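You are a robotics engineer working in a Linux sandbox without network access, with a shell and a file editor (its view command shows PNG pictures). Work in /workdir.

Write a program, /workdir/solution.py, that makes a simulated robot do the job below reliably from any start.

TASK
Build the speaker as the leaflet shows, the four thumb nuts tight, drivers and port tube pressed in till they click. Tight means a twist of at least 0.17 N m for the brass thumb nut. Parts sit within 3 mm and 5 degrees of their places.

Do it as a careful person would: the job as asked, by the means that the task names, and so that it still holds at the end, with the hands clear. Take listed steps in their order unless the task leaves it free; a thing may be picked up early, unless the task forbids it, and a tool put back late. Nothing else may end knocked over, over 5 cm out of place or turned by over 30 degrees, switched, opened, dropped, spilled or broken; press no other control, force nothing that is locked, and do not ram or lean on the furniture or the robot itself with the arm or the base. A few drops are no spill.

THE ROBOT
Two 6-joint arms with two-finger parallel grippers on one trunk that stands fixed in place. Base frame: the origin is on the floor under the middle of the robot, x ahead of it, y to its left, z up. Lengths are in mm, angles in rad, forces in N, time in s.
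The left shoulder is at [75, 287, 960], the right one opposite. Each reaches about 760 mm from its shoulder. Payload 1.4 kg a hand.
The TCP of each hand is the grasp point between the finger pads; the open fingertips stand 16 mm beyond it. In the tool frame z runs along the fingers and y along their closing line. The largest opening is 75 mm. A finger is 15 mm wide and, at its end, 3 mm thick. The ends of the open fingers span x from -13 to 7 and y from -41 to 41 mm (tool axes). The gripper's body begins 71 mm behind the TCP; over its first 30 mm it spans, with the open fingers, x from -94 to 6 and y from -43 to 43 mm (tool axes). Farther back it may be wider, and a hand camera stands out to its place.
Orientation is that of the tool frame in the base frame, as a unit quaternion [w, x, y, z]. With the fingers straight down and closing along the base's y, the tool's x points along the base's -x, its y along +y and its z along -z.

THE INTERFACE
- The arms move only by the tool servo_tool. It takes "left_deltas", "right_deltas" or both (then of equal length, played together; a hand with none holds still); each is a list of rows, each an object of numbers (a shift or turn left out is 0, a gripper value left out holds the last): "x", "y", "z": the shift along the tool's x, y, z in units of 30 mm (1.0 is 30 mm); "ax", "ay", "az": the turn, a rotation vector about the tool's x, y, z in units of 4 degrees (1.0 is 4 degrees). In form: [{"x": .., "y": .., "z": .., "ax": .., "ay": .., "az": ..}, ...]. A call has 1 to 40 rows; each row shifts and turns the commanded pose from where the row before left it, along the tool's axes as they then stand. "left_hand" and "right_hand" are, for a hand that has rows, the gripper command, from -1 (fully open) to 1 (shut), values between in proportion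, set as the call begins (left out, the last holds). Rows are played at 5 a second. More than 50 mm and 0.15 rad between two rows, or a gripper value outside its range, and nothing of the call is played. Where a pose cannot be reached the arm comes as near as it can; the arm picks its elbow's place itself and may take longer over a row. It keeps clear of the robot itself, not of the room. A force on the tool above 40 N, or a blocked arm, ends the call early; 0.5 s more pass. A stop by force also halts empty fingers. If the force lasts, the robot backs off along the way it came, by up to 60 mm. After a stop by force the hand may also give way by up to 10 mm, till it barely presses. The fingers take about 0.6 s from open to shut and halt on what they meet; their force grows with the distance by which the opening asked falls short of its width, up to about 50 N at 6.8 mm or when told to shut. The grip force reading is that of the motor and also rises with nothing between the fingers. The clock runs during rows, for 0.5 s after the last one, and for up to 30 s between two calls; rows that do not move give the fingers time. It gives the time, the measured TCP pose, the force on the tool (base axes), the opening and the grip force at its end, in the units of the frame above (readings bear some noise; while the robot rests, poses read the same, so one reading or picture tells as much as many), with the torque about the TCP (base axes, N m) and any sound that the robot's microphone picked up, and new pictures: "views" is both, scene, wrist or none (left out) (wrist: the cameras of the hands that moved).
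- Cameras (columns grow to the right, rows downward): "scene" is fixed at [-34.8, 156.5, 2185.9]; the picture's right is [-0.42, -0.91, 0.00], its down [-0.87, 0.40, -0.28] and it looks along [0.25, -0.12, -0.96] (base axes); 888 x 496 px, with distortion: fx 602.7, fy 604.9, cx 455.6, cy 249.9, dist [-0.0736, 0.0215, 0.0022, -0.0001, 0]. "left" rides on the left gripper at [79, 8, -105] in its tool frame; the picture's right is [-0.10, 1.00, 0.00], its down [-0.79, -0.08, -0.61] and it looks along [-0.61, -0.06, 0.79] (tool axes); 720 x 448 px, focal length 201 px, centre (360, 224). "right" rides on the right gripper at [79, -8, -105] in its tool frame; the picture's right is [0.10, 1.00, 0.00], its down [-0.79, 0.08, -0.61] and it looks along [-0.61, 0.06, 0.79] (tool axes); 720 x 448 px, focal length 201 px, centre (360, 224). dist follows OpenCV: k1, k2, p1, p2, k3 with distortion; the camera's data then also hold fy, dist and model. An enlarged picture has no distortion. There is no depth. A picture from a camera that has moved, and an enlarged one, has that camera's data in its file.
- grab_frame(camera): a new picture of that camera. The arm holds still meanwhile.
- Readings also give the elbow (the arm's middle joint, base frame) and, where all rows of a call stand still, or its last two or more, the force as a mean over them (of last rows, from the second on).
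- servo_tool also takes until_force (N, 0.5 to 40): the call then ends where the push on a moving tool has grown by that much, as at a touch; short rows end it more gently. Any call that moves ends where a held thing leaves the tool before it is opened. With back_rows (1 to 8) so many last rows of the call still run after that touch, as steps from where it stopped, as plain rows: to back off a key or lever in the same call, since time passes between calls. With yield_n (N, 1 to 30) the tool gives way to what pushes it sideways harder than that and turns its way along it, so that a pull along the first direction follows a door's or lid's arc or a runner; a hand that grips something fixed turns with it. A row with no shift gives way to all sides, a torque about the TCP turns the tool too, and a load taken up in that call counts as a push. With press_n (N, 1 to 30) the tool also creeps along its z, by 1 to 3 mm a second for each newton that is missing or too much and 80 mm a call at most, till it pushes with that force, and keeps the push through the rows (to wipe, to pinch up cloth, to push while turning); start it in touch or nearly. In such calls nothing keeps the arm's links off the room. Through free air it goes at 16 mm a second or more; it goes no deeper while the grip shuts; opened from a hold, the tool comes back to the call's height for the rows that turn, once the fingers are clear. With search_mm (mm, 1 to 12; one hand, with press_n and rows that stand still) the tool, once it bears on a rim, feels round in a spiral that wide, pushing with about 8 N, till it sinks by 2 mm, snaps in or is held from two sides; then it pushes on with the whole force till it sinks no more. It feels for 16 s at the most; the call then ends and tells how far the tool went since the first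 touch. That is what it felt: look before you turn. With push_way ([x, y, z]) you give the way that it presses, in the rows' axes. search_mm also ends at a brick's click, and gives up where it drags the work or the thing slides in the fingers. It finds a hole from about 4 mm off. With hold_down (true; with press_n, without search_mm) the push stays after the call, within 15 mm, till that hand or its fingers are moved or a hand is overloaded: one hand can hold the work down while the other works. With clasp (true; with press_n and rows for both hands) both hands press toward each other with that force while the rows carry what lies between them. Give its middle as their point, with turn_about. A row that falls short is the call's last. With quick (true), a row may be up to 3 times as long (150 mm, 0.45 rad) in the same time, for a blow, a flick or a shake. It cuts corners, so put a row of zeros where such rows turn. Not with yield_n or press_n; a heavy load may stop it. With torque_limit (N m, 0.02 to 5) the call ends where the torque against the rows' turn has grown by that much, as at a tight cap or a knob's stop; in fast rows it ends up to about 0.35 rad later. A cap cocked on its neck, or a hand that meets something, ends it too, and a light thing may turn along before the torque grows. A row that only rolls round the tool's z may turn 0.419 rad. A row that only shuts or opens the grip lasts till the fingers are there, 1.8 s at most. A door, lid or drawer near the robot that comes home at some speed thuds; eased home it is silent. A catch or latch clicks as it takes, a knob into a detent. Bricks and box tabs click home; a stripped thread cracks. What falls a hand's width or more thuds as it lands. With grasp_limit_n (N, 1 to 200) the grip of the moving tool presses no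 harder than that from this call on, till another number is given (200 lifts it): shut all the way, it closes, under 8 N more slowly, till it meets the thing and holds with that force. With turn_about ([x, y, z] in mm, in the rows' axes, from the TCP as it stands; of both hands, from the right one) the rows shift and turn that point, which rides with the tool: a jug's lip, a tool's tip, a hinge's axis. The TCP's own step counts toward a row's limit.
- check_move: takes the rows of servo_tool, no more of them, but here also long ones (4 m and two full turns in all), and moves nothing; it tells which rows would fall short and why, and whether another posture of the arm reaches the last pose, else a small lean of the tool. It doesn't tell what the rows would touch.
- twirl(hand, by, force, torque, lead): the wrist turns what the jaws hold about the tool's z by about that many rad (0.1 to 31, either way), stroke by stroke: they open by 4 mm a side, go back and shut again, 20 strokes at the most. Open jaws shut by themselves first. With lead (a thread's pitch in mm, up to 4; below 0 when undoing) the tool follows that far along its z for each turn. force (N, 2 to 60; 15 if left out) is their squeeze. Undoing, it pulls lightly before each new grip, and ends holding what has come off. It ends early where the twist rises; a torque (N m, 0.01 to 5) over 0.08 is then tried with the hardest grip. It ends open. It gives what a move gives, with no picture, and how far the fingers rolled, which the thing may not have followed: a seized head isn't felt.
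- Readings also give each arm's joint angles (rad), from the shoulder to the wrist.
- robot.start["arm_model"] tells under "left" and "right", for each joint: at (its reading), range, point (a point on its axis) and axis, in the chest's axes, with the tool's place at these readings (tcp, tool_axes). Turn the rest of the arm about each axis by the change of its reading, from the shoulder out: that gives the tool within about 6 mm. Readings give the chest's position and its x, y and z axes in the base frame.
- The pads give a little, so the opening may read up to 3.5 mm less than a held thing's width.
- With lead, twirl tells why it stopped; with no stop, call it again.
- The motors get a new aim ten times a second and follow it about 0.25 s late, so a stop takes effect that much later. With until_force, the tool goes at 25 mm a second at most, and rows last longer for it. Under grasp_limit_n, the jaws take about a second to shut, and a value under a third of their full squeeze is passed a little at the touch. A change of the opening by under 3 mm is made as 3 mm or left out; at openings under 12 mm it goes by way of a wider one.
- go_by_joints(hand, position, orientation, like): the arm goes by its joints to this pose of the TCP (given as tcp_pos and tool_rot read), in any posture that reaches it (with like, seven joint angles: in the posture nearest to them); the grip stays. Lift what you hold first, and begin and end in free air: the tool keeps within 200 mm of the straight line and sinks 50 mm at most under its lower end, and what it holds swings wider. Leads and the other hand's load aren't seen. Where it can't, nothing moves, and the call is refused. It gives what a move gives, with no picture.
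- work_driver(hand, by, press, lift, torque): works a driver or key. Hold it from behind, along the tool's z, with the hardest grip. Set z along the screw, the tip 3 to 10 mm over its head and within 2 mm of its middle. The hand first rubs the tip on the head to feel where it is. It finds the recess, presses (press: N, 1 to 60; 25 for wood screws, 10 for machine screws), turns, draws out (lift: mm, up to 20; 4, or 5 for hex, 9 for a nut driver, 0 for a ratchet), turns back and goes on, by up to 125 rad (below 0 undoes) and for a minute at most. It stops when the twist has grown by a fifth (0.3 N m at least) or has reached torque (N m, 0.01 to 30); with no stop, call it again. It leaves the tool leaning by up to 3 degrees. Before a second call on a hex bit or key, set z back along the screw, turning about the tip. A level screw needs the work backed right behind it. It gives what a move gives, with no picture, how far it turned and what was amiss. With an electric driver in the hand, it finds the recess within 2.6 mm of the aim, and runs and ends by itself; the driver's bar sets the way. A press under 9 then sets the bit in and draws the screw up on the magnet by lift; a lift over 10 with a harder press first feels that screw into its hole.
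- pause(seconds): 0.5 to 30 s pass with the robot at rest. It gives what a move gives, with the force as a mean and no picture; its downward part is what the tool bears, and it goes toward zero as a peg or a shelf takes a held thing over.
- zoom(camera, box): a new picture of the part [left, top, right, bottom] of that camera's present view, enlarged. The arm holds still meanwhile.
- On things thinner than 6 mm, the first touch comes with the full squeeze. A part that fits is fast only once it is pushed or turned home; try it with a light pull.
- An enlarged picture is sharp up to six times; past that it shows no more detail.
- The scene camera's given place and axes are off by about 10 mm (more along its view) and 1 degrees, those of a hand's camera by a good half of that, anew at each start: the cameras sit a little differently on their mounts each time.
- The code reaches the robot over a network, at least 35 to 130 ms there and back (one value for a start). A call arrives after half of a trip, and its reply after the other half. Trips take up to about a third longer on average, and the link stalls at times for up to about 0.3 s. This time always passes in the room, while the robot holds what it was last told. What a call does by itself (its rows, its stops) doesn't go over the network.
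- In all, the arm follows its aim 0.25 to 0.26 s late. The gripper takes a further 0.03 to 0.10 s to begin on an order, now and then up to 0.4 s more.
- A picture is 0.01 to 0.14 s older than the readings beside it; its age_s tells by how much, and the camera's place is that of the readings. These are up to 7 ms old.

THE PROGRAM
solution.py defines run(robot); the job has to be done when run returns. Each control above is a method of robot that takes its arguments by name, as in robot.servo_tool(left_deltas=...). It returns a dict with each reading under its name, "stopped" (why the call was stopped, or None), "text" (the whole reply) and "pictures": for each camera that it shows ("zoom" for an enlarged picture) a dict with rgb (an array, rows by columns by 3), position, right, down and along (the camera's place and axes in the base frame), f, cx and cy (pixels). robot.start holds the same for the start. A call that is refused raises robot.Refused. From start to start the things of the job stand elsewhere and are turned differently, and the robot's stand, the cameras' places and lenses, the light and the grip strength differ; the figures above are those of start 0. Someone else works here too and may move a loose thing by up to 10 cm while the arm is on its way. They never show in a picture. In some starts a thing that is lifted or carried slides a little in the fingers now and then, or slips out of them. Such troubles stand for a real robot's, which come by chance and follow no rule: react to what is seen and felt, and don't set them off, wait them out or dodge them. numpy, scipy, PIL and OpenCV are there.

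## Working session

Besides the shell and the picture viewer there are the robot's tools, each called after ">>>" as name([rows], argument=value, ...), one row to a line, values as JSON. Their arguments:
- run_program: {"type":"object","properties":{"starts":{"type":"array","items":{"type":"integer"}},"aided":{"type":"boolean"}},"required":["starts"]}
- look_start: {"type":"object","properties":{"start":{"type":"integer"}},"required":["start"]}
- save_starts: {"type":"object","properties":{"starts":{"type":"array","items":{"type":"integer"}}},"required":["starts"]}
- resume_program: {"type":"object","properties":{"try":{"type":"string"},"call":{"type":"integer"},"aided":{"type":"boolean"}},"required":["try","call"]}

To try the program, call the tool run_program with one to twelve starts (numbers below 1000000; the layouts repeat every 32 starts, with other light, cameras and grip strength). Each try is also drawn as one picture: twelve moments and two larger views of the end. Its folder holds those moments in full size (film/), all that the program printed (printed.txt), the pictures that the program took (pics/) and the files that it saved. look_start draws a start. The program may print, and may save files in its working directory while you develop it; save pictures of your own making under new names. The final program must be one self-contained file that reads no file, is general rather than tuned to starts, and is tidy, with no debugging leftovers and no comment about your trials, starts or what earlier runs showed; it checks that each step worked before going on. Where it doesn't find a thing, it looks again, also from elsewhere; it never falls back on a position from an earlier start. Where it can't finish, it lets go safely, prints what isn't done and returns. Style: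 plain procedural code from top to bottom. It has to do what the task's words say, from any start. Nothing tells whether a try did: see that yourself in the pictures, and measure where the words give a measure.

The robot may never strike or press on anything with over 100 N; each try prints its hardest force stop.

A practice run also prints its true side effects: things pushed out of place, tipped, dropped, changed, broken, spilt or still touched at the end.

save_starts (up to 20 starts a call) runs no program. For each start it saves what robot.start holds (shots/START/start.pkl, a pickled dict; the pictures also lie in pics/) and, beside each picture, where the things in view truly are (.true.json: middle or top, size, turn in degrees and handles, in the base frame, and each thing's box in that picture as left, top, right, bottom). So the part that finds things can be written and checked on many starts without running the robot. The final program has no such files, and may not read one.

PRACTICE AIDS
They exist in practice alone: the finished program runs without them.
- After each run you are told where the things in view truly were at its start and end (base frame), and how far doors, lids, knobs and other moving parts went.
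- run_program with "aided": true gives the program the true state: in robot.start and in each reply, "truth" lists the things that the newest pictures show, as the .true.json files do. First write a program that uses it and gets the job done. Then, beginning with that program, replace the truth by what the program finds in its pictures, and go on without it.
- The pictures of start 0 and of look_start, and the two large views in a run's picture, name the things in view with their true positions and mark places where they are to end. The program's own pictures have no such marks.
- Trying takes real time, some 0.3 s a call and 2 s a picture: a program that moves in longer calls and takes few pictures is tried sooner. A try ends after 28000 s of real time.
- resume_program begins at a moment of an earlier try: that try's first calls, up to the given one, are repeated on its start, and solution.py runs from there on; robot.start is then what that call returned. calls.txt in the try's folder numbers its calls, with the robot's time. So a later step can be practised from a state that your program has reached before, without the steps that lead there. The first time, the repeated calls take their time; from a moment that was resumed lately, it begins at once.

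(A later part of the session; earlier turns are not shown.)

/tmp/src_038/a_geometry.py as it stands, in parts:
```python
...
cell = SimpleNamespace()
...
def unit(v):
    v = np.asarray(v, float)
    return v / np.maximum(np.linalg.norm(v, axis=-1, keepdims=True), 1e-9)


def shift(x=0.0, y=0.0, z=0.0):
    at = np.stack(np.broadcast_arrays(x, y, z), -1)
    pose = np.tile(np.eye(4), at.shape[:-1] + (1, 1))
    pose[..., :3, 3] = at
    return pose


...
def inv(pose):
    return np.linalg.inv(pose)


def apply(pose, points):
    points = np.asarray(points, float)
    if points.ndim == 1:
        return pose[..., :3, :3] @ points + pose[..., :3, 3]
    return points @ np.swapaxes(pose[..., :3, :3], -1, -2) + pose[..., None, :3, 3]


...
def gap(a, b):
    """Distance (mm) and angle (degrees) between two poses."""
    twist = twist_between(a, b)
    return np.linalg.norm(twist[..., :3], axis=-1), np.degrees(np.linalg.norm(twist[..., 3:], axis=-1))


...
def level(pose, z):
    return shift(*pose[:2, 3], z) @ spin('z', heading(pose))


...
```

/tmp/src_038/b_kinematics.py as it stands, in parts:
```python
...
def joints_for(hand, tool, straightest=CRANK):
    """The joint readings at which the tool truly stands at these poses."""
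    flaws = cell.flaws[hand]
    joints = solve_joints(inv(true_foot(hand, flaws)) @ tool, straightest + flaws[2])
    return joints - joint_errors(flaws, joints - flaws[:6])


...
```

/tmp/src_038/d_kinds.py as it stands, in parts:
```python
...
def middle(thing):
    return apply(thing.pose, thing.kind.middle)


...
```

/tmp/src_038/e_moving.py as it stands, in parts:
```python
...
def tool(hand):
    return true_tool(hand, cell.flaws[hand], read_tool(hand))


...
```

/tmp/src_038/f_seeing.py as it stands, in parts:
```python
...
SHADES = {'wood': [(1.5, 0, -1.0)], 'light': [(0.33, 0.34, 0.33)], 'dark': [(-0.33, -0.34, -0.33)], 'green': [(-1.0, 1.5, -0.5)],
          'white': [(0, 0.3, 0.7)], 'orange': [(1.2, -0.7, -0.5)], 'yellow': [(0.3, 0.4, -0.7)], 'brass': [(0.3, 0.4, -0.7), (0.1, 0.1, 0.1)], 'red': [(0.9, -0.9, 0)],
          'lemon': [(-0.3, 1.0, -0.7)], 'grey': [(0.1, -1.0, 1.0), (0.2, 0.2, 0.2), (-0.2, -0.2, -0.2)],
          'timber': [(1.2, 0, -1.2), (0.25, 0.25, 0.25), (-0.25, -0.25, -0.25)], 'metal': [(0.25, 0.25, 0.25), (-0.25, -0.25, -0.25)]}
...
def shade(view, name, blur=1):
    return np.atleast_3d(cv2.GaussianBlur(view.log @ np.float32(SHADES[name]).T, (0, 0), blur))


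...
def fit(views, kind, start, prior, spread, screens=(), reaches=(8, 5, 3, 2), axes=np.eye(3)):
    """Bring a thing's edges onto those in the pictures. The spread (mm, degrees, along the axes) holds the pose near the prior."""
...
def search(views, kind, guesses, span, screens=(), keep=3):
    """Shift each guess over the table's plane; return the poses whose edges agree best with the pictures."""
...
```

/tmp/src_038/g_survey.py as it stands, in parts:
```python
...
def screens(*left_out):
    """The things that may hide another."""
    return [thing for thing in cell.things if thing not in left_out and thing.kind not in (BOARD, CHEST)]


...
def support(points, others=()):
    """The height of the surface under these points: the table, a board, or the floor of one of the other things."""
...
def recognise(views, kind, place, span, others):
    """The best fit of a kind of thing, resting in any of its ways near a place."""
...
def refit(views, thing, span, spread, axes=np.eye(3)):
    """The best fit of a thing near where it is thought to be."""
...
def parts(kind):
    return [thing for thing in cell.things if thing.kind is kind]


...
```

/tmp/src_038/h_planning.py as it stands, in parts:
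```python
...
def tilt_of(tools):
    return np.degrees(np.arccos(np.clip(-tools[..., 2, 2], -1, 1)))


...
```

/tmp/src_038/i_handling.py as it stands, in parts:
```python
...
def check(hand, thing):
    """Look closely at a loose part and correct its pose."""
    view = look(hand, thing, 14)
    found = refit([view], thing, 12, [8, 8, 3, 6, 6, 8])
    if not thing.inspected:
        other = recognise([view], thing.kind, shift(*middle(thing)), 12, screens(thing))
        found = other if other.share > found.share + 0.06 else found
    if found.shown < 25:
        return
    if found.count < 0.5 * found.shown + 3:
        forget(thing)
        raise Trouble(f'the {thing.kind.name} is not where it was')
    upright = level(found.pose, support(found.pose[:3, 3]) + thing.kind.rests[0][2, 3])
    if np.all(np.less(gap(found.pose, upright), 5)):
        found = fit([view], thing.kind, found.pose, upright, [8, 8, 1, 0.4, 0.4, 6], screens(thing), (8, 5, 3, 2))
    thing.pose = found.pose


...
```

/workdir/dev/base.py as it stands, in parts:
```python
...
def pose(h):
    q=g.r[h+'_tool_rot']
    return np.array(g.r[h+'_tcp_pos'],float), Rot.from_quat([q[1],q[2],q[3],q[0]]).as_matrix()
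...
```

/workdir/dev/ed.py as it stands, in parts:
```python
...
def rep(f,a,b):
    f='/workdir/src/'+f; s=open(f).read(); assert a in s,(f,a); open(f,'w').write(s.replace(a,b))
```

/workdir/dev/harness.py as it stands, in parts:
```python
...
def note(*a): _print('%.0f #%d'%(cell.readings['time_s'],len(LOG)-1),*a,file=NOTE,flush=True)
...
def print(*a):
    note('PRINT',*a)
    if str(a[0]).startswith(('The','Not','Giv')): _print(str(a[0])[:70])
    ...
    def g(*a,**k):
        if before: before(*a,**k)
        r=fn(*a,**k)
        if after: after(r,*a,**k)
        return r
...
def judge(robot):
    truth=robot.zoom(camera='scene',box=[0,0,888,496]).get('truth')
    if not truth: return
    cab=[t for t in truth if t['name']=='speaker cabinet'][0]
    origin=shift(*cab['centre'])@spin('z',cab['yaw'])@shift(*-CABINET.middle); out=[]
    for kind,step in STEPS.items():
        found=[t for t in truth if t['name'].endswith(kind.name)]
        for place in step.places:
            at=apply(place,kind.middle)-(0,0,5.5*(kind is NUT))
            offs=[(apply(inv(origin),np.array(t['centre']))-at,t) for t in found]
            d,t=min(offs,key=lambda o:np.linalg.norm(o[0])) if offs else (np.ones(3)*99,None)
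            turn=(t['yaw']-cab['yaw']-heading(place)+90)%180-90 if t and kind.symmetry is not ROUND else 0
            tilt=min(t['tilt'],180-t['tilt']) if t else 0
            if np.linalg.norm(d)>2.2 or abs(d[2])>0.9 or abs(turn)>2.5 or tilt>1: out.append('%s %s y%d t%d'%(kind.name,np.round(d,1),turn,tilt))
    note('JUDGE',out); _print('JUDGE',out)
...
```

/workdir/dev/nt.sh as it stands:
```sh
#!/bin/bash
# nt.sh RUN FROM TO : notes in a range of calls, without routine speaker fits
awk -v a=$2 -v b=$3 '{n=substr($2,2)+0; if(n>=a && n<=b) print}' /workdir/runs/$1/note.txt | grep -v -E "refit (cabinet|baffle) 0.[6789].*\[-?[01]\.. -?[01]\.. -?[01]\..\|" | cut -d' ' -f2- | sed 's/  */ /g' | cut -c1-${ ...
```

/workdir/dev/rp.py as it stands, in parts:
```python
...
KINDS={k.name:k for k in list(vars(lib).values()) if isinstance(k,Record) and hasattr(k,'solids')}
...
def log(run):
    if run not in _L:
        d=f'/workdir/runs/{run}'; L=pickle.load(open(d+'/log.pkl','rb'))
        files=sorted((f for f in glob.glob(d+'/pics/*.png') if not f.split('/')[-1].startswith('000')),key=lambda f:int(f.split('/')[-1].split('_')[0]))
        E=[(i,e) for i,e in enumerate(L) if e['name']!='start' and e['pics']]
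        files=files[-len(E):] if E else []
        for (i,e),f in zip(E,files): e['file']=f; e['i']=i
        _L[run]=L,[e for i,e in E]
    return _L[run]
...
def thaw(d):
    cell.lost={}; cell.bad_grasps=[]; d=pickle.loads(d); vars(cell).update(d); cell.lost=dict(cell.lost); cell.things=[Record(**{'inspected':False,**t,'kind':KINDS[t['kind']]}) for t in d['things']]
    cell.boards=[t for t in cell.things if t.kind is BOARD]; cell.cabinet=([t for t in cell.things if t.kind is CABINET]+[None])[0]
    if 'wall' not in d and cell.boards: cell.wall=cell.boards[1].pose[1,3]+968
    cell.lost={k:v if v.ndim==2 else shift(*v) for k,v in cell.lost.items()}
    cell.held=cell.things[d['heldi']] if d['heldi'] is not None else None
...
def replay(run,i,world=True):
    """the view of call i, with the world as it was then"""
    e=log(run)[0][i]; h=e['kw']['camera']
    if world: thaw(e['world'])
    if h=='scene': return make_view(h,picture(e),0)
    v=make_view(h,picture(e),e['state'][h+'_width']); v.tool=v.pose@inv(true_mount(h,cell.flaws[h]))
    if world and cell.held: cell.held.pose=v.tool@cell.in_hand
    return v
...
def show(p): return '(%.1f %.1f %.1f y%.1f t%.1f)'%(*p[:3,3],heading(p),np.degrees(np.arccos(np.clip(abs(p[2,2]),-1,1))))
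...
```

View /workdir/dev/a.png

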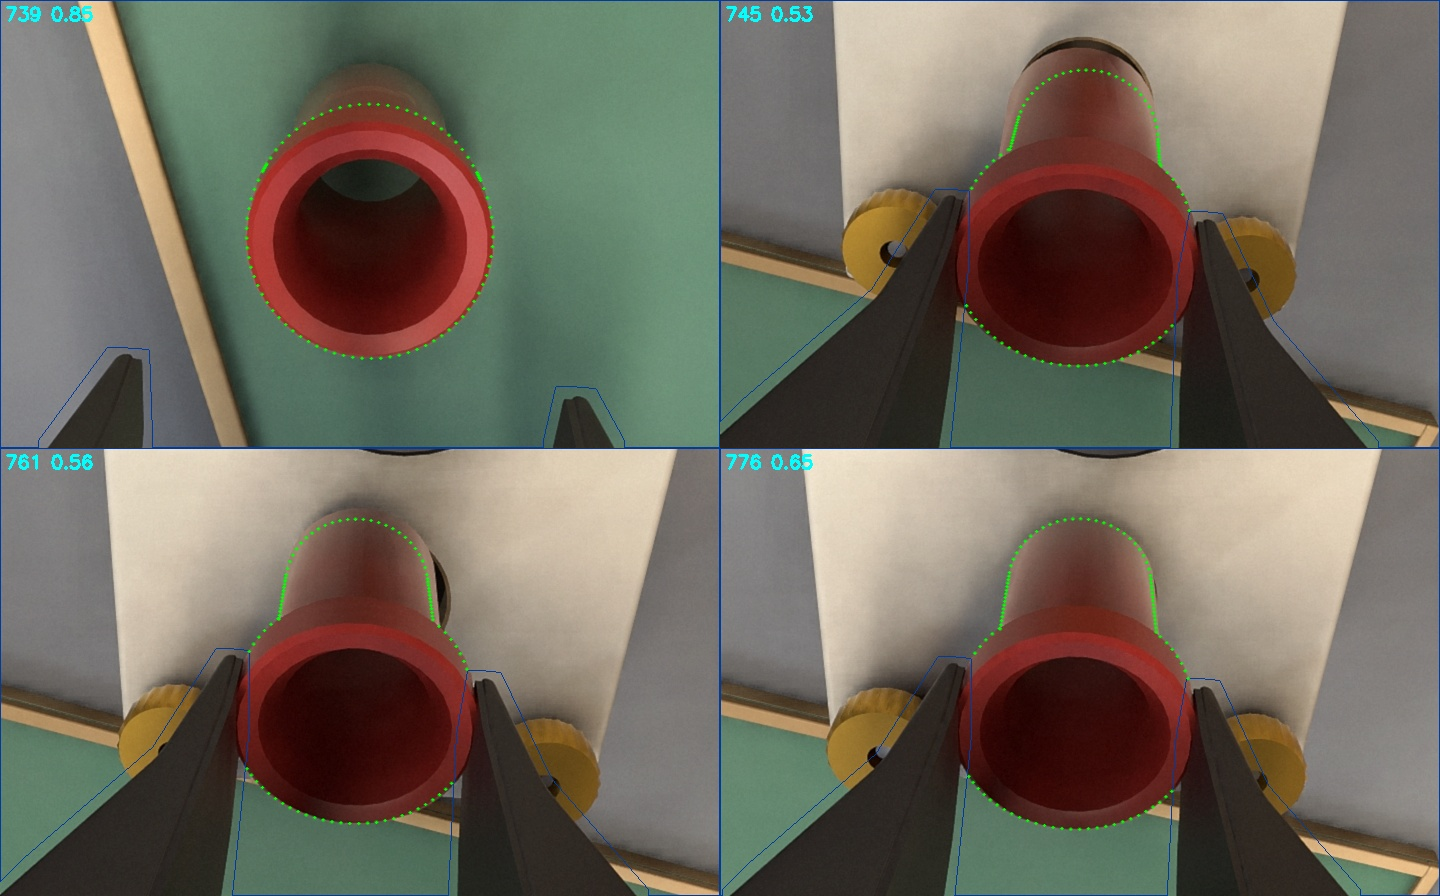

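```bash
cd /workdir && grep -n "TAKE thumb.*left" runs/038_start{98,104,96}/note.txt | cut -c1-220; dev/nt.sh 038_start98 362 420 110 | grep -v PECK | sed 's/ w 2.*//' | head -48
```

```text
runs/038_start98/note.txt:163:498 #232 TAKE thumb nut (283.1 154.0 756.7 y166.4 t0.7) left span 23.9 (283.5 155.6 763.5 y-103.6 t8.1) merit 0.95 final (397.0 213.3 857.5 y90.7 t0.0)
runs/038_start98/note.txt:279:755 #368 TAKE thumb nut (284.3 154.6 756.2 y167.3 t0.5) left span 23.9 (284.7 156.2 763.1 y-102.7 t7.8) merit 0.91 final (466.5 173.9 857.5 y90.8 t0.0)
runs/038_start98/note.txt:411:1015 #511 TAKE thumb nut (279.0 155.1 752.8 y-111.4 t2.2) left span 23.9 (278.3 154.0 759.8 y53.5 t5.4) merit 0.69 final (464.8 178.8 857.5 y90.4 t0.0)
runs/038_start104/note.txt:168:524 #247 TAKE thumb nut (295.9 -87.7 755.2 y-10.7 t0.5) left span 23.9 (297.3 -86.8 762.1 y34.3 t7.9) merit 0.96 final (471.1 222.5 857.5 y-14.3 t0.0)
runs/038_start104/note.txt:342:874 #438 TAKE thumb nut (296.5 -135.4 755.4 y42.4 t0.3) left span 23.9 (293.4 -132.0 761.5 y132.5 t22.4) merit 0.61 final (539.3 182.6 857.5 y-14.5 t0.0)
runs/038_start96/note.txt:136:450 #195 TAKE thumb nut (313.9 -37.8 753.9 y130.7 t1.0) left span 23.9 (315.2 -36.8 760.8 y-139.2 t7.9) merit 0.83 final (527.1 199.9 857.5 y-120.2 t0.0)
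runs/038_start96/note.txt:202:624 #278 TAKE thumb nut (362.9 5.4 755.8 y-2.2 t0.4) left span 23.9 (360.7 3.3 762.5 y42.8 t14.6) merit 0.72 final (527.2 118.9 857.5 y-135.0 t0.0)
runs/038_start96/note.txt:279:799 #370 TAKE thumb nut (313.9 6.9 755.4 y29.1 t0.5) left span 23.9 (312.4 6.5 762.3 y-165.9 t7.0) merit 0.99 final (282.5 201.0 857.5 y-30.0 t0.0)
#362 let go F [-2.1 -4.9 1.8] T [ 0.02 0.02 -0.04]
#366 CHECKPOINT fill thumb nut real 567 cpu 36
#368 TAKE thumb nut (284.3 154.6 756.2 y167.3 t0.5) left span 23.9 (284.7 156.2 763.1 y-102.7 t7.8) merit 0.91
#371 refit thumb nut 0.82 n72 [-5.3 -0.3 -0.2|0.0 0.0 3.5]
#372 refit thumb nut 0.82 n72 [-0.0 0.4 -1.5|1.4 -0.0 -4.4]
#375 taken F [-1.7 -0.1 0.5] T [ 0.03 0.03 -0.01]
#377 refit baffle 0.71 n154 [2.2 1.7 0.8|-0.0 0.1 -0.2]
#378 refit thumb nut 0.72 n41 [-0.2 -1.0 -0.9|0.1 -0.1 0.0]
#381 off [-0.5 -1.5 7.1|-0.4 0.0 -0.0] F [ 1. 0. -0.]
#382 off [-0.1 -0.1 11.8|0.2 -0.0 0.3] F [0. 0. 0.]
#383 off [2.3 -3.4 4.5|0.4 -0.1 -0.2] F [ 1. -0. 3.]
#384 FELT [-0.6 -0.3 -1.4|0.0 0.0 0.0]
#385 off [0.3 0.9 13.2|0.2 -0.0 -0.2] F [-0. -0. 0.]
#386 off [-0.3 0.4 10.6|0.1 -0.1 -0.2] F [-1. 0. 0.]
#387 off [0.3 -0.3 6.0|0.4 -0.2 -0.1] F [ 1. -0. 4.]
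#389 off [0.9 -0.2 11.0|0.3 -0.3 -0.2] F [0. 0. 0.]
#390 off [-1.0 -0.7 10.7|-0.3 0.2 0.2] F [-1. -1. 0.]
#391 off [-0.5 -0.9 8.2|-0.2 0.3 -0.0] F [ 0. -0. 1.]
#392 off [-2.0 -1.0 6.0|-0.0 0.2 0.1] F [0. 1. 3.]
#394 off [-0.9 0.2 10.9|-0.2 0.1 0.1] F [0. 0. 1.]
#395 off [0.3 1.1 6.0|0.1 0.0 -0.0] F [1. 0. 3.]
#397 off [0.4 0.8 10.6|0.1 -0.1 -0.0] F [ 1. -0. 1.]
#398 off [-0.6 0.6 10.5|0.3 0.1 -0.2] F [-3. -1. -0.]
#399 off [-0.9 -1.0 5.8|0.1 -0.0 -0.0] F [-0. -0. 4.]
#401 refit thumb nut 0.78 n44 [0.0 0.0 -0.1|-0.0 -0.1 -0.0]
#404 off [0.3 -0.9 9.0|-0.2 -0.1 0.2] F [ 2. -1. -0.]
#405 off [2.1 -3.1 4.4|0.2 0.0 0.1] F [0. 0. 3.]
#406 FELT [-0.6 -0.3 -1.5|0.0 0.0 0.0]
#407 off [-0.3 0.5 12.3|0.3 0.2 0.1] F [ 0. -0. -0.]
#408 off [1.6 0.1 6.0|0.2 -0.0 0.1] F [-3. 0. 2.]
#410 off [0.7 0.5 11.1|-0.0 -0.0 0.1] F [1. 1. 0.]
#411 off [0.7 -0.9 5.8|-0.1 -0.1 -0.1] F [1. 1. 4.]
#413 off [-0.5 -0.5 10.4|-0.3 -0.1 -0.3] F [ 1. 0. -0.]
#414 off [-0.7 -0.4 5.9|-0.0 -0.0 -0.3] F [ 1. -0. 3.]
#416 off [-0.4 -0.3 9.5|-0.0 -0.0 0.3] F [ 2. -0. -0.]
#417 off [1.5 1.4 6.0|0.2 -0.0 0.1] F [2. 1. 3.]
#419 refit thumb nut 0.78 n44 [-0.0 0.0 0.0|0.2 -0.0 0.0]
```

```bash
cd /workdir/dev && cat > nuts.py <<'E'
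from rp import *
import re,sys,glob
for d in sorted(sum([glob.glob(f'/workdir/runs/{a}*') for a in sys.argv[2:]],[])):
    run=d.split('/')[-1]; L=log(run)[0]; kind=None
    for l in open(d+'/note.txt'):
        w=l.split()
        if len(w)<3: continue
        n=int(w[1][1:]) if w[1].startswith('#') else 0
        if w[2]=='TAKE': kind=l.split('TAKE ')[1].split(' (')[0]; final=' final ' in l; pecks=0; felt=np.zeros(3); offs=[]; hand='left' if ' left ' in l else 'right'
        elif w[2]=='PECK': pecks+=1
        elif w[2]=='FELT': felt=np.array(re.search(r'\[(.*?)\|',l).group(1).split(),float)
        elif w[2]=='off': offs.append(np.array(re.search(r'\[(.*?)\|',l).group(1).split(),float))
        elif 'let go' in l and kind==sys.argv[1] and final and offs:
            i=max(k for k in range(n) if L[k]['name']=='zoom'); thaw(L[i]['world']); cell.readings=L[n]['state']
            t=inv(cell.cabinet.pose)@tool(hand); y=unit(t[:2,1]); x=np.array([-y[1],y[0]]); x*=np.sign(x@t[:2,0])
            o=offs[-1]; J=joints_for(hand,tool(hand))
            print(run[-9:],n,hand[0],'pecks %2d'%pecks,'tilt %2d'%tilt_of(tool(hand)),'roll %4d elb %3d'%(J[5],J[2]),'felt %4.1f x %4.1f'%(felt[2],felt[:2]@x),'in at x %4.1f y %4.1f z %4.1f'%(o[:2]@x,o[:2]@y,o[2]),'inhand',np.round(cell.in_hand[:3,3],1),'F',np.round(L[n]['state'][hand+'_force']))
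E
python3 nuts.py "thumb nut" 038
```

```text
_start100 193 r pecks  4 tilt 15 roll   88 elb 100 felt -0.4 x -0.1 in at x -0.4 y -1.0 z  0.1 inhand [ 0.3 -0.2  7.2] F [2. 1. 2.]
_start100 257 r pecks 12 tilt 14 roll  109 elb  57 felt  0.6 x  0.2 in at x  0.2 y  1.2 z  0.1 inhand [ 0.7 -0.1  6.4] F [ 0. -1.  1.]
_start100 282 r pecks  2 tilt  6 roll    3 elb 111 felt -0.6 x -0.5 in at x -0.8 y -0.2 z  0.5 inhand [-1.7 -0.2  7.9] F [1. 0. 3.]
_start100 334 l pecks  5 tilt  6 roll   -3 elb 105 felt  0.1 x  0.1 in at x -0.7 y -0.5 z  0.2 inhand [ 0.8 -0.2  4.9] F [ 2. -1.  4.]
_start101 184 r pecks  2 tilt  6 roll   -2 elb 111 felt -0.9 x -0.7 in at x  1.5 y -0.0 z -0.1 inhand [0.7 0.  5.8] F [-1. -1.  3.]
_start101 213 r pecks  3 tilt  6 roll    0 elb  85 felt  2.1 x  1.8 in at x -0.2 y  0.2 z  0.2 inhand [-1.6 -0.   7.3] F [1. 1. 2.]
_start101 245 r pecks  4 tilt  8 roll   79 elb 134 felt -2.4 x -1.1 in at x -0.7 y -0.4 z  0.5 inhand [0.7 0.  6.2] F [-0.  1.  4.]
_start101 290 r pecks  3 tilt  7 roll -101 elb  80 felt  0.4 x  0.2 in at x  0.1 y -0.6 z  0.0 inhand [1.9 0.1 7.4] F [ 0. -0.  3.]
_start102 184 r pecks  3 tilt 27 roll   96 elb  85 felt -4.0 x -0.5 in at x  0.4 y  0.3 z -0.2 inhand [1.7 0.2 9.3] F [2. 0. 2.]
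_start102 213 r pecks  2 tilt 13 roll    3 elb  76 felt -2.1 x -1.8 in at x  0.8 y -0.6 z  0.1 inhand [-0.2  0.1  5.3] F [0. 0. 3.]
_start102 271 r pecks 10 tilt 16 roll   96 elb  64 felt -1.5 x -0.4 in at x  1.0 y  1.5 z  0.3 inhand [2.3 0.1 8.5] F [1. 2. 1.]
_start102 344 r pecks  4 tilt  6 roll    1 elb  93 felt -1.9 x -1.6 in at x -0.7 y -0.9 z  0.3 inhand [0.5 0.1 6. ] F [1. 1. 2.]
_start102 443 l pecks  5 tilt  6 roll   -3 elb  85 felt  1.0 x  0.8 in at x -2.3 y -0.1 z  1.9 inhand [1.2 0.1 5.4] F [ 3. -2.  4.]
_start103 184 r pecks  3 tilt  6 roll   79 elb 106 felt -0.9 x -0.5 in at x -1.5 y -0.4 z  0.1 inhand [0.1 0.  5.9] F [ 1. -0.  1.]
_start103 229 r pecks  7 tilt  7 roll -100 elb  71 felt  1.5 x  0.8 in at x  0.3 y -0.0 z  0.2 inhand [-0.7 -0.   6.7] F [ 0. -2.  2.]
_start103 263 r pecks  5 tilt  6 roll   -7 elb 120 felt -1.5 x -1.2 in at x -1.7 y  0.3 z -0.3 inhand [-0.2 -0.1  5.2] F [ 1. -0.  3.]
_start103 302 r pecks  5 tilt 15 roll -106 elb  60 felt  1.2 x  0.4 in at x -0.6 y  0.7 z  0.2 inhand [-0.5  0.1  6.3] F [-0. -1.  2.]
_start104 224 r pecks  2 tilt 21 roll   -5 elb  89 felt -0.3 x -0.2 in at x  0.1 y -1.0 z  0.2 inhand [-2.2  0.   5.4] F [1. 1. 4.]
_start104 385 l pecks 29 tilt  6 roll   -2 elb  74 felt -0.3 x -0.2 in at x -1.0 y -1.3 z  0.1 inhand [-0.   0.1  5.1] F [3. 0. 3.]
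_start104 415 r pecks  3 tilt 21 roll    0 elb  98 felt -1.0 x -0.8 in at x  0.2 y -0.5 z  0.2 inhand [-1.7 -0.1  7.5] F [ 0. -1.  3.]
_start104 458 l pecks  2 tilt 22 roll    1 elb  73 felt -0.2 x -0.2 in at x -1.2 y -0.4 z  0.4 inhand [-0.4  0.2  6.4] F [-0. -1.  0.]
_start105 198 r pecks  2 tilt 15 roll  -80 elb 112 felt -1.5 x -0.5 in at x  0.0 y  0.0 z  0.1 inhand [-0.3 -0.1  7. ] F [ 2. -1.  1.]
_start105 223 r pecks  2 tilt  7 roll  -93 elb  82 felt  0.8 x  0.4 in at x -0.6 y  0.3 z  0.2 inhand [ 0.7 -0.1  6.7] F [ 0. -0.  3.]
_start105 251 r pecks  3 tilt 14 roll    2 elb 133 felt -1.6 x -1.4 in at x -1.4 y  0.2 z -0.1 inhand [-0.5 -0.2  7.1] F [0. 0. 4.]
_start105 285 r pecks  5 tilt 30 roll   -4 elb  93 felt  1.2 x  1.1 in at x -0.3 y -0.3 z  0.2 inhand [-2.1 -0.1  7.8] F [-1. -1.  2.]
8_start96 223 l pecks  5 tilt  7 roll -101 elb  67 felt -2.3 x -1.1 in at x -0.7 y -1.4 z  0.1 inhand [-0.7 -0.1  5.6] F [ 0. -1.  2.]
8_start96 254 r pecks  3 tilt 14 roll   -3 elb  68 felt  1.5 x  1.3 in at x -1.8 y -0.7 z  0.2 inhand [ 0.8 -0.2  3.5] F [1. 4. 3.]
8_start96 345 l pecks 14 tilt 15 roll -105 elb  63 felt -3.5 x -1.2 in at x -0.9 y -1.5 z -0.1 inhand [-1.5 -0.1  7. ] F [-2.  2.  1.]
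8_start96 392 l pecks  3 tilt  6 roll   -5 elb 127 felt -0.5 x -0.4 in at x -0.7 y -0.8 z  0.2 inhand [ 0.7 -0.1  4.8] F [ 1. -0.  5.]
8_start97 193 r pecks  2 tilt  6 roll    2 elb 104 felt -0.3 x -0.2 in at x -0.3 y  0.1 z  0.2 inhand [-0.7  0.2  7.3] F [2. 0. 4.]
8_start97 224 r pecks  3 tilt  6 roll  -98 elb  76 felt  0.4 x  0.2 in at x -0.7 y  1.1 z  0.3 inhand [-0.1  0.2  8. ] F [ 1. -0.  0.]
8_start97 249 r pecks  2 tilt  6 roll   -5 elb 122 felt -2.0 x -1.7 in at x -0.7 y  0.2 z  0.0 inhand [0.8 0.1 4.8] F [ 0. -1.  4.]
8_start97 278 r pecks  3 tilt 23 roll    5 elb  76 felt  1.4 x  1.2 in at x  0.1 y -0.8 z  0.2 inhand [-1.5  0.1  9.1] F [2. 1. 1.]
8_start98 209 r pecks  2 tilt  6 roll    1 elb  88 felt  0.7 x  0.6 in at x -0.1 y  0.4 z  0.2 inhand [ 2.4 -0.2  8.2] F [-1. -0.  2.]
8_start98 298 l pecks 14 tilt  9 roll   89 elb 108 felt  0.9 x  0.4 in at x  0.7 y  1.8 z  0.1 inhand [1.2 0.2 7.2] F [ 0. -0.  2.]
8_start98 343 r pecks  7 tilt  6 roll    4 elb  95 felt  0.3 x  0.2 in at x -1.3 y -0.3 z  0.3 inhand [-1.  -0.2  6. ] F [-0.  1.  4.]
8_start98 504 l pecks 30 tilt  9 roll  -71 elb 131 felt -1.5 x  0.7 in at x -2.4 y  1.5 z  5.9 inhand [1.  0.2 5.7] F [-1. -0.  4.]
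8_start98 569 l pecks 12 tilt  7 roll   95 elb  87 felt -1.8 x -0.8 in at x  1.1 y  2.3 z -0.1 inhand [-1.3  0.1  7.6] F [-0. -1.  2.]
8_start99 189 r pecks  3 tilt  6 roll   -7 elb  89 felt -0.4 x -0.4 in at x  0.5 y  0.3 z  0.3 inhand [0.2 0.  6. ] F [3. 1. 5.]
8_start99 237 r pecks  2 tilt 21 roll   -5 elb  60 felt  1.8 x  1.6 in at x -0.6 y -0.1 z  0.5 inhand [-2.7 -0.   6.5] F [2. 3. 3.]
8_start99 294 r pecks  9 tilt  6 roll    0 elb 107 felt -1.2 x -0.9 in at x -0.6 y  0.8 z  0.2 inhand [0.9 0.  5.6] F [-0. -0.  5.]
8_start99 357 l pecks  5 tilt  7 roll    8 elb 105 felt  0.4 x  0.3 in at x -1.2 y -0.4 z  0.2 inhand [-0.4 -0.   7.6] F [ 2. -1.  4.]
```

```bash
cd /workdir/dev && python3 - <<'E'
from ed import *
rep('i_handling.py','''    if np.all(np.less(gap(found.pose, upright), 5)):
        found = fit([view], thing.kind, found.pose, upright, [8, 8, 1, 0.4, 0.4, 6], screens(thing), (8, 5, 3, 2))
    thing.pose = found.pose
''','''    if np.all(np.less(gap(found.pose, upright), (6, 16))):
        other = fit([view], thing.kind, found.pose, upright, [8, 8, 1, 0.4, 0.4, 6], screens(thing))
        found = other if other.share > 0.75 * found.share else found
    thing.pose = found.pose
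''')
E
./build.sh dev/x0.py; cat > t1.py <<'E'
from rp import *
import glob,sys
for d in sorted(glob.glob('/workdir/runs/03[58]*')):
    run=d.split('/')[-1]; L=log(run)[0]
    for l in open(d+'/note.txt'):
        w=l.split()
        if len(w)>2 and w[2]=='TAKE' and 'cabinet' not in l:
            n=int(w[1][1:]); name=l.split('TAKE ')[1].split(' (')[0]; at=np.array(l.split('(')[1].split()[:3],float)
            z=[k for k in range(n+1,min(n+7,len(L))) if L[k]['name']=='zoom']
            if len(z)<2 or z[1]!=z[0]+1: continue
            v=replay(run,z[1]); T=parts(KINDS[name])
            if not T: continue
            t=min(T,key=lambda t:np.linalg.norm(t.pose[:3,3]-at))
            found=refit([v],t,12,[8,8,3,6,6,8])
            if not t.inspected:
                other=recognise([v],t.kind,shift(*middle(t)),12,screens(t)); found=other if other.share>found.share+0.06 else found
            up=level(found.pose,support(found.pose[:3,3])+t.kind.rests[0][2,3]); g=gap(found.pose,up)
            if g[0]<6 and 3.5<g[1]<16:
                o=fit([v],t.kind,found.pose,up,[8,8,1,.4,.4,6],screens(t))
                tr=[x for x in L[z[1]]['r']['truth'] if x['name'].endswith(name)]; tr=min(tr,key=lambda x:np.linalg.norm(np.array(x['centre'])-middle(t))) if tr else {'tilt':-1}
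                print(run,z[1],name,'gap %.1f %.1f share %.2f -> %.2f'%(*g,found.share,o.share),show(o.pose)[-6:],'true tilt',tr['tilt'])
E
time python3 t1.py
```

```text
035_start65 55 crossover gap 1.7 9.4 share 0.78 -> 0.36  t0.1) true tilt 10
035_start69 56 crossover gap 1.1 9.0 share 0.67 -> 0.48  t0.1) true tilt 11
035_start72 55 crossover gap 2.8 12.5 share 0.90 -> 0.47  t0.0) true tilt 14
035_start74 55 crossover gap 2.4 9.4 share 0.84 -> 0.33  t0.1) true tilt 10
035_start79 55 crossover gap 1.4 4.4 share 0.87 -> 0.63  t0.2) true tilt 4
035_start79 86 crossover gap 2.8 10.2 share 0.79 -> 0.39  t0.1) true tilt 11
035_start85 54 crossover gap 1.5 9.7 share 0.86 -> 0.52  t0.2) true tilt 9
035_start85 114 damping pad gap 2.1 3.6 share 0.75 -> 0.65  t0.4) true tilt 4
038_start100 98 damping pad gap 0.5 6.0 share 0.20 -> 0.17  t0.0) true tilt 0
038_start100 169 thumb nut gap 0.4 3.5 share 0.19 -> 0.19  t0.0) true tilt 0
038_start100 267 thumb nut gap 0.1 5.0 share 0.18 -> 0.16  t0.0) true tilt 0
038_start100 532 woofer gap 1.3 5.6 share 0.15 -> 0.17  t0.0) true tilt 0
038_start100 562 tweeter gap 2.0 3.8 share 0.22 -> 0.22  t0.0) true tilt 0
038_start101 56 crossover gap 2.0 6.3 share 0.24 -> 0.24  t0.1) true tilt 11
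038_start101 97 damping pad gap 1.1 3.6 share 0.32 -> 0.33  t0.2) true tilt 0
038_start101 223 thumb nut gap 0.8 7.9 share 0.34 -> 0.22  t0.0) true tilt 0
038_start101 271 thumb nut gap 1.4 4.6 share 0.30 -> 0.25  t0.0) true tilt 0
038_start102 55 crossover gap 1.9 4.4 share 0.25 -> 0.21  t0.1) true tilt 4
038_start102 77 damping pad gap 1.7 4.4 share 0.26 -> 0.21  t0.1) true tilt 0
038_start102 223 thumb nut gap 0.6 3.8 share 0.27 -> 0.18  t0.0) true tilt 0
038_start102 739 port tube gap 0.8 6.0 share 0.12 -> 0.14  t0.0) true tilt 0
038_start103 55 crossover gap 1.4 5.7 share 0.22 -> 0.21  t0.0) true tilt 0
038_start103 76 damping pad gap 1.3 6.1 share 0.25 -> 0.24  t0.0) true tilt 0
038_start104 55 crossover gap 5.6 9.1 share 0.37 -> 0.29  t0.0) true tilt 14
038_start104 117 damping pad gap 0.4 4.7 share 0.26 -> 0.22  t0.0) true tilt 0
038_start104 396 thumb nut gap 0.4 8.1 share 0.19 -> 0.15  t0.0) true tilt 0
038_start104 800 port tube gap 1.2 5.2 share 0.21 -> 0.18  t0.0) true tilt 0
038_start105 55 crossover gap 2.2 8.1 share 0.28 -> 0.22  t0.0) true tilt 8
038_start105 77 damping pad gap 2.7 3.8 share 0.31 -> 0.28  t0.0) true tilt 0
038_start96 236 thumb nut gap 0.9 4.8 share 0.20 -> 0.19  t0.0) true tilt 0
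038_start96 581 woofer gap 5.5 3.6 share 0.14 -> 0.09  t0.0) true tilt 0
038_start97 55 crossover gap 2.2 9.4 share 0.23 -> 0.21  t0.0) true tilt 10
038_start97 78 damping pad gap 0.8 4.3 share 0.30 -> 0.26  t0.1) true tilt 0
038_start97 100 damping pad gap 2.5 3.5 share 0.28 -> 0.22  t0.0) true tilt 0
038_start97 234 thumb nut gap 0.6 6.4 share 0.22 -> 0.19  t0.0) true tilt 0
038_start98 55 crossover gap 1.2 5.8 share 0.27 -> 0.23  t0.0) true tilt 5
038_start98 97 damping pad gap 2.9 5.1 share 0.43 -> 0.19  t0.0) true tilt 0
038_start98 309 thumb nut gap 2.9 5.0 share 0.27 -> 0.20  t0.0) true tilt 0
038_start98 728 woofer gap 0.8 10.9 share 0.41 -> 0.35  t0.0) true tilt 0
038_start98 808 tweeter gap 2.3 4.9 share 0.27 -> 0.24  t0.0) true tilt 0
038_start99 55 crossover gap 3.8 3.9 share 0.26 -> 0.23  t0.0) true tilt 0
038_start99 100 damping pad gap 3.0 4.0 share 0.26 -> 0.24  t0.1) true tilt 0
038_start99 253 thumb nut gap 0.8 4.4 share 0.28 -> 0.22  t0.0) true tilt 0
038_start99 587 woofer gap 1.9 6.0 share 0.14 -> 0.11  t0.0) true tilt 0
real	0m38.673s
user	0m38.424s
sys	0m0.360s
```

```bash
cd /workdir/dev && sed -i "s/truth=robot.zoom(camera='scene',box=\[0,0,888,496\]).get('truth')/truth=call('zoom',camera='scene',box=[0,0,888,496]).get('truth')/; s/abs(d\[2\])>0.9/abs(d[2]-0.4)>0.9/" harness.py && sed -i "s/        files=files\[-len(E):\] if E else \[\]/        files=(files[:-1] if run.startswith('038') else files)[-len(E):] if E else []/" rp.py && sed -i "s/03\[58\]/038/" t1.py && python3 t1.py
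```

```text
038_start101 56 crossover gap 1.1 9.3 share 0.68 -> 0.47  t0.1) true tilt 11
038_start102 55 crossover gap 1.4 4.7 share 0.77 -> 0.46  t0.1) true tilt 4
038_start102 739 port tube gap 0.1 9.6 share 0.85 -> 0.89  t0.1) true tilt 0
038_start104 55 crossover gap 3.6 12.3 share 0.88 -> 0.41  t0.0) true tilt 14
038_start105 55 crossover gap 1.2 7.7 share 0.73 -> 0.35  t0.0) true tilt 8
038_start97 55 crossover gap 1.4 8.9 share 0.75 -> 0.33  t0.1) true tilt 10
038_start98 55 crossover gap 2.3 4.1 share 0.84 -> 0.57  t0.1) true tilt 5
```

```bash
cd /workdir/dev && ./nt.sh 038_start102 170 195 130 | grep -v PECK | sed 's/ w 2.*//'; ./nt.sh 038_start104 705 722 150;  python3 - <<'E'
import glob,cv2,numpy as np
f=sorted(glob.glob('/workdir/runs/038_start102/ov_18[5-9].jpg'))[-1:]+sorted(glob.glob('/workdir/runs/038_start104/ov_71[0-6].jpg'))[-1:]+sorted(glob.glob('/workdir/runs/038_start104/ov_85[0-4].jpg'))[-1:]+sorted(glob.glob('/workdir/runs/038_start104/ov_80[0-9].jpg'))[-1:]
print(f)
ims=[cv2.imread(x) for x in f]
cv2.imwrite('a.png',np.vstack([np.hstack(ims[i:i+2]) for i in range(0,len(ims),2)]))
E
```

```text
#170 taken F [-0.2 0.6 -1.1] T [-0.01 -0.04 0.02]
#173 refit thumb nut 0.81 n56 [0.4 -0.6 -2.4|2.8 3.1 -0.0]
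#176 off [0.4 0.3 11.3|0.1 0.2 -0.2] F [-0. -1. -0.]
#177 off [2.7 -4.1 1.9|0.2 0.1 -0.2] F [ 0. -0. 3.]
#178 FELT [-0.4 -0.4 -4.0|0.0 0.0 0.0]
#179 off [0.3 -0.1 9.7|-0.2 0.1 -0.1] F [-1. -1. 2.]
#180 off [0.2 0.2 4.3|0.1 0.2 -0.1] F [ 0. -0. 1.]
#182 off [-0.1 -0.3 11.3|-0.0 -0.2 -0.1] F [-0. -0. 1.]
#183 off [-0.6 -0.2 2.1|-0.0 -0.4 -0.1] F [ 0. -0. 0.]
#184 off [0.5 -0.0 -0.2|0.1 -0.4 -0.2] F [2. 0. 2.]
#184 let go F [2.1 0.4 2.3] T [ 0.12 0.15 -0.03]
#189 refit thumb nut 0.55 n49 [-0.6 -0.4 -0.0|0.0 0.0 -0.1]
#189 refit thumb nut 0.84 n65 [-0.6 -0.5 -6.2|0.3 -1.7 1.3]
#189 PRINT the thumb nut is off its place; trying again
#189 GET CLEAR F [ 0.2 -1.2 -1.1] T [ 0.02 -0.01 0.02] w 33.6 g 0.0 
#191 LOOK AGAIN
#192 CHECKPOINT fill thumb nut real 296 cpu 29
#195 TAKE thumb nut (472.9 -111.6 853.0 y136.9 t1.8) right span 23.9 (469.8 -112.6 859.5 y-163.0 t16.8) merit 0.82 final (473.5 -1
#706 TAKE tweeter (370.5 -63.7 766.1 y-3.1 t1.5) left span 42.0 (369.3 -64.3 775.0 y26.9 t6.0) merit 0.92 final (458.7 118.6 849.0 y75.5 t0.0)
#709 refit tweeter 0.72 n80 [1.0 -0.2 1.0|0.3 -0.1 -0.5]
#712 taken F [ 0.9 -0.8 -1.4] T [ 0.01 -0.02 0. ] w 40.6 g 51.0 
#716 refit tweeter 0.50 n37 [0.0 0.4 0.3|0.2 0.1 -0.1]
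#716 refit tweeter 0.50 n37 [0.0 0.4 0.3|0.2 0.1 -0.1]
#716 PRINT the tweeter has slid in the hand; trying again
#716 GET CLEAR F [ 1.6 0.2 -1.1] T [ 0.04 -0.01 -0.02] w 40.6 g 50.9 
#718 SET DOWN (371.3 -63.9 767.2 y-153.7 t0.0)
#721 refit tweeter 0.84 n63 [-0.3 -0.3 0.3|-0.1 0.0 -0.0]
['/workdir/runs/038_start102/ov_189.jpg', '/workdir/runs/038_start104/ov_716.jpg', '/workdir/runs/038_start104/ov_854.jpg', '/workdir/runs/038_start104/ov_809.jpg']
```

View /workdir/dev/a.png

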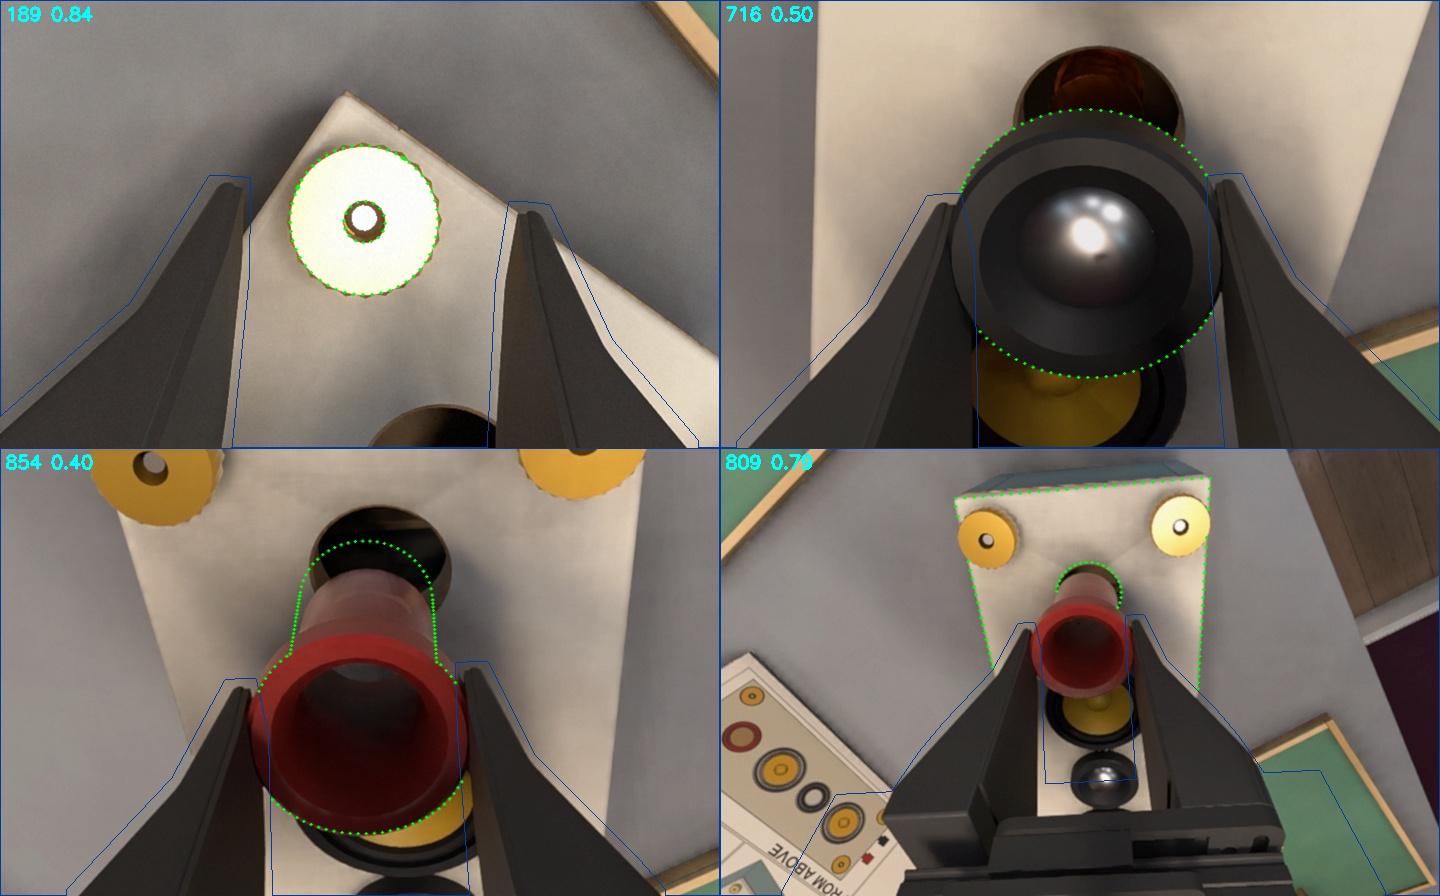

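```bash
cd /workdir/dev && ./nt.sh 038_start104 798 856 130 | grep "refit port"; ./nt.sh 038_start104 865 905 130 | grep "refit port"; python3 - <<'E'
import glob,cv2,numpy as np,re
n=[int(l.split()[1][1:]) for l in open('/workdir/runs/038_start104/note.txt') if 'refit port' in l]
n=sorted({i for i in n if 798<i<905}); print(n)
ims=[cv2.imread('/workdir/runs/038_start104/ov_%d.jpg'%i)[:,130:590] for i in n][:9]
ims=[cv2.resize(i,None,fx=.75,fy=.75,interpolation=cv2.INTER_AREA) for i in ims]
while len(ims)%4: ims.append(ims[0]*0)
cv2.imwrite('a.png',np.vstack([np.hstack(ims[i:i+4]) for i in range(0,8,4)]))
E
```

```text
#799 refit port tube 0.63 n69 [-1.1 7.0 0.3|0.0 0.2 0.2]
#800 refit port tube 0.78 n93 [1.6 0.6 3.0|0.8 -1.4 1.3]
#807 refit port tube 0.61 n59 [0.2 0.7 0.7|-0.4 1.0 0.0]
#823 refit port tube 0.66 n69 [-0.1 -0.0 1.5|-3.9 3.4 -0.1]
#840 refit port tube 0.56 n62 [0.2 1.1 1.0|-4.4 3.1 -0.1]
#854 refit port tube 0.32 n36 [0.2 0.4 -0.0|-0.1 0.8 -0.0]
#854 refit port tube 0.40 n45 [2.4 2.1 -3.4|0.0 -1.2 -0.0]
#870 refit port tube 0.83 n113 [-0.0 -1.9 -0.8|-0.3 0.4 -0.4]
#876 refit port tube 0.76 n88 [0.2 0.1 0.1|0.8 -0.5 0.1]
#891 refit port tube 0.72 n83 [0.1 0.2 0.2|0.2 -0.2 0.1]
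[799, 800, 807, 823, 840, 854, 858, 870, 876, 891]
```

View /workdir/dev/a.png

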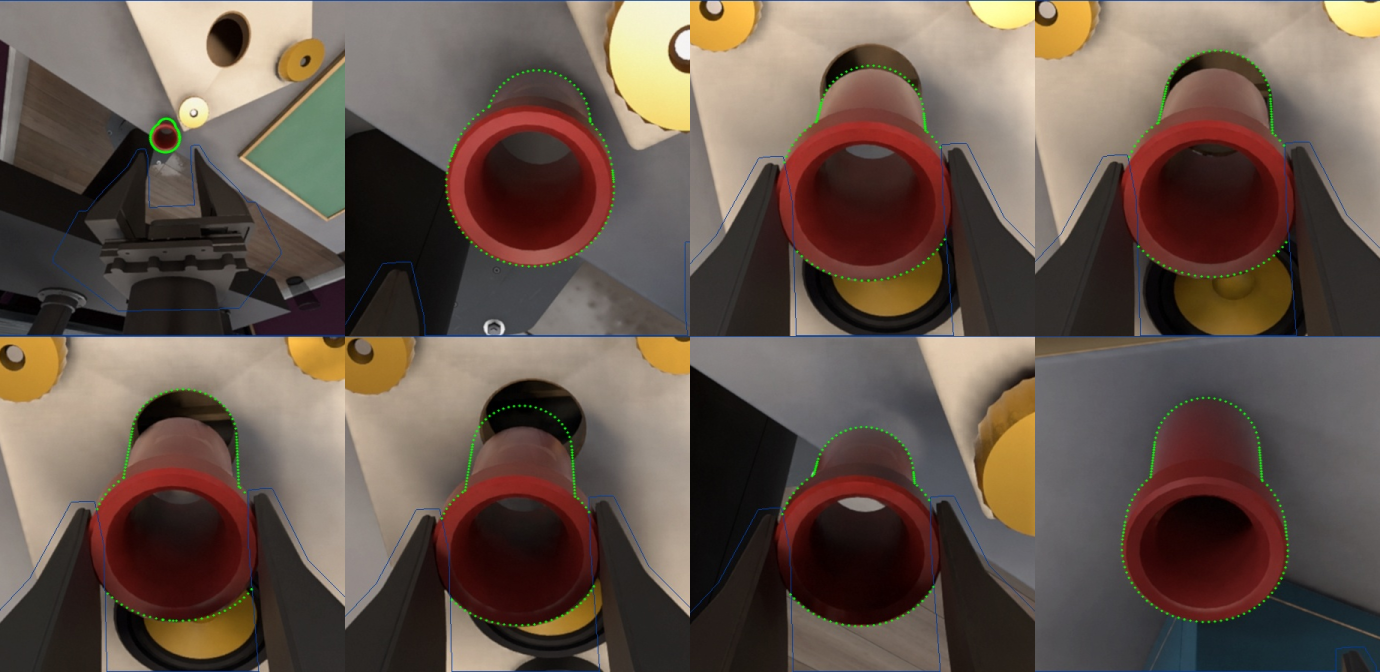

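```bash
cd /workdir/dev && cat > t1.py <<'E'
from rp import *
import glob,sys
V={'old':[(0.9,-0.9,0)],'m.6':[(0.9,-1.5,0.6)],'m.9':[(1.2,-2.1,0.9)]}
res={k:[] for k in V}
for d in sorted(glob.glob('/workdir/runs/03[58]*')):
    run=d.split('/')[-1]; L=log(run)[0]; first=None; seen=set()
    for l in open(d+'/note.txt'):
        w=l.split()
        if len(w)>2 and w[2]=='TAKE': first=None; on='port tube' in l and ' final ' in l
        if 'refit port' in l and on:
            n=int(w[1][1:])
            if n in seen: continue
            seen.add(n); v=replay(run,n)
            if not cell.held: continue
            if first is None: first=cell.in_hand
            out=''
            for k,s in V.items():
                SHADES['red']=s; shade.cache_clear(); cell.held.pose=v.tool@first
                f=refit([v],cell.held,3,[2,.5,2,1.5,3,1.5],v.tool[:3,:3]); e=apply(inv(v.tool)@f.pose,np.array([0,0,-54.]))-apply(first,np.array([0,0,-54.]))
                res[k].append((f.share,np.hypot(*e[:2]))); out+='  %.2f (%4.1f %4.1f)'%(f.share,*e[:2])
            if max(r[-1][1] for r in res.values())>1.3: print(run,n,out)
for k,r in res.items(): print(k,len(r),np.mean(r,0),np.min(r,0),np.median(r,0))
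E
python3 t1.py
```

```text
035_start72 820   0.77 ( 2.8  0.1)  0.67 ( 2.4 -0.2)  0.73 ( 2.3 -0.2)
035_start72 834   0.71 ( 2.7  0.4)  0.68 ( 2.7  0.4)  0.77 ( 2.8  0.1)
035_start76 581   0.72 ( 1.6  0.3)  0.77 ( 1.5  0.3)  0.80 ( 1.5  0.3)
035_start79 795   0.64 ( 2.3 -0.1)  0.69 ( 2.3 -0.2)  0.74 ( 2.3 -0.2)
038_start102 745   0.47 ( 2.5  1.0)  0.44 ( 2.3  1.0)  0.52 ( 2.2 -1.5)
038_start102 761   0.49 ( 4.2 -1.1)  0.44 ( 3.5 -1.2)  0.49 ( 2.8 -1.3)
038_start102 776   0.50 ( 3.2 -1.2)  0.46 ( 3.0 -1.2)  0.51 ( 3.2 -1.3)
038_start102 792   0.47 ( 1.8 -1.3)  0.43 ( 1.6 -1.4)  0.47 ( 1.6 -1.4)
038_start102 807   0.50 ( 1.9 -1.3)  0.39 ( 1.8 -0.1)  0.55 ( 2.1 -1.3)
038_start102 824   0.50 ( 2.3 -1.2)  0.49 ( 2.3 -1.2)  0.56 ( 2.3 -1.3)
038_start102 842   0.57 ( 4.0 -0.9)  0.58 ( 3.0 -1.1)  0.62 ( 3.0 -1.1)
038_start102 875   0.71 ( 4.9 -0.3)  0.65 ( 0.7 -0.3)  0.68 ( 0.7 -0.3)
038_start104 823   0.63 ( 5.1  1.8)  0.55 (-0.6  0.4)  0.63 (-0.7  0.4)
038_start104 891   0.71 ( 1.1  0.5)  0.68 ( 1.2  0.6)  0.73 ( 1.2  0.6)
038_start105 552   0.68 ( 0.5 -0.7)  0.73 ( 1.5 -0.6)  0.82 ( 1.5 -0.5)
038_start99 667   0.78 ( 2.4  0.6)  0.78 ( 2.3  0.6)  0.83 ( 2.3  0.6)
old 35 [0.67 1.73] [0.47 0.23] [0.7  1.07]
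m.6 35 [0.66 1.41] [0.39 0.37] [0.69 1.02]
m.9 35 [0.71 1.42] [0.47 0.37] [0.73 1.05]
```

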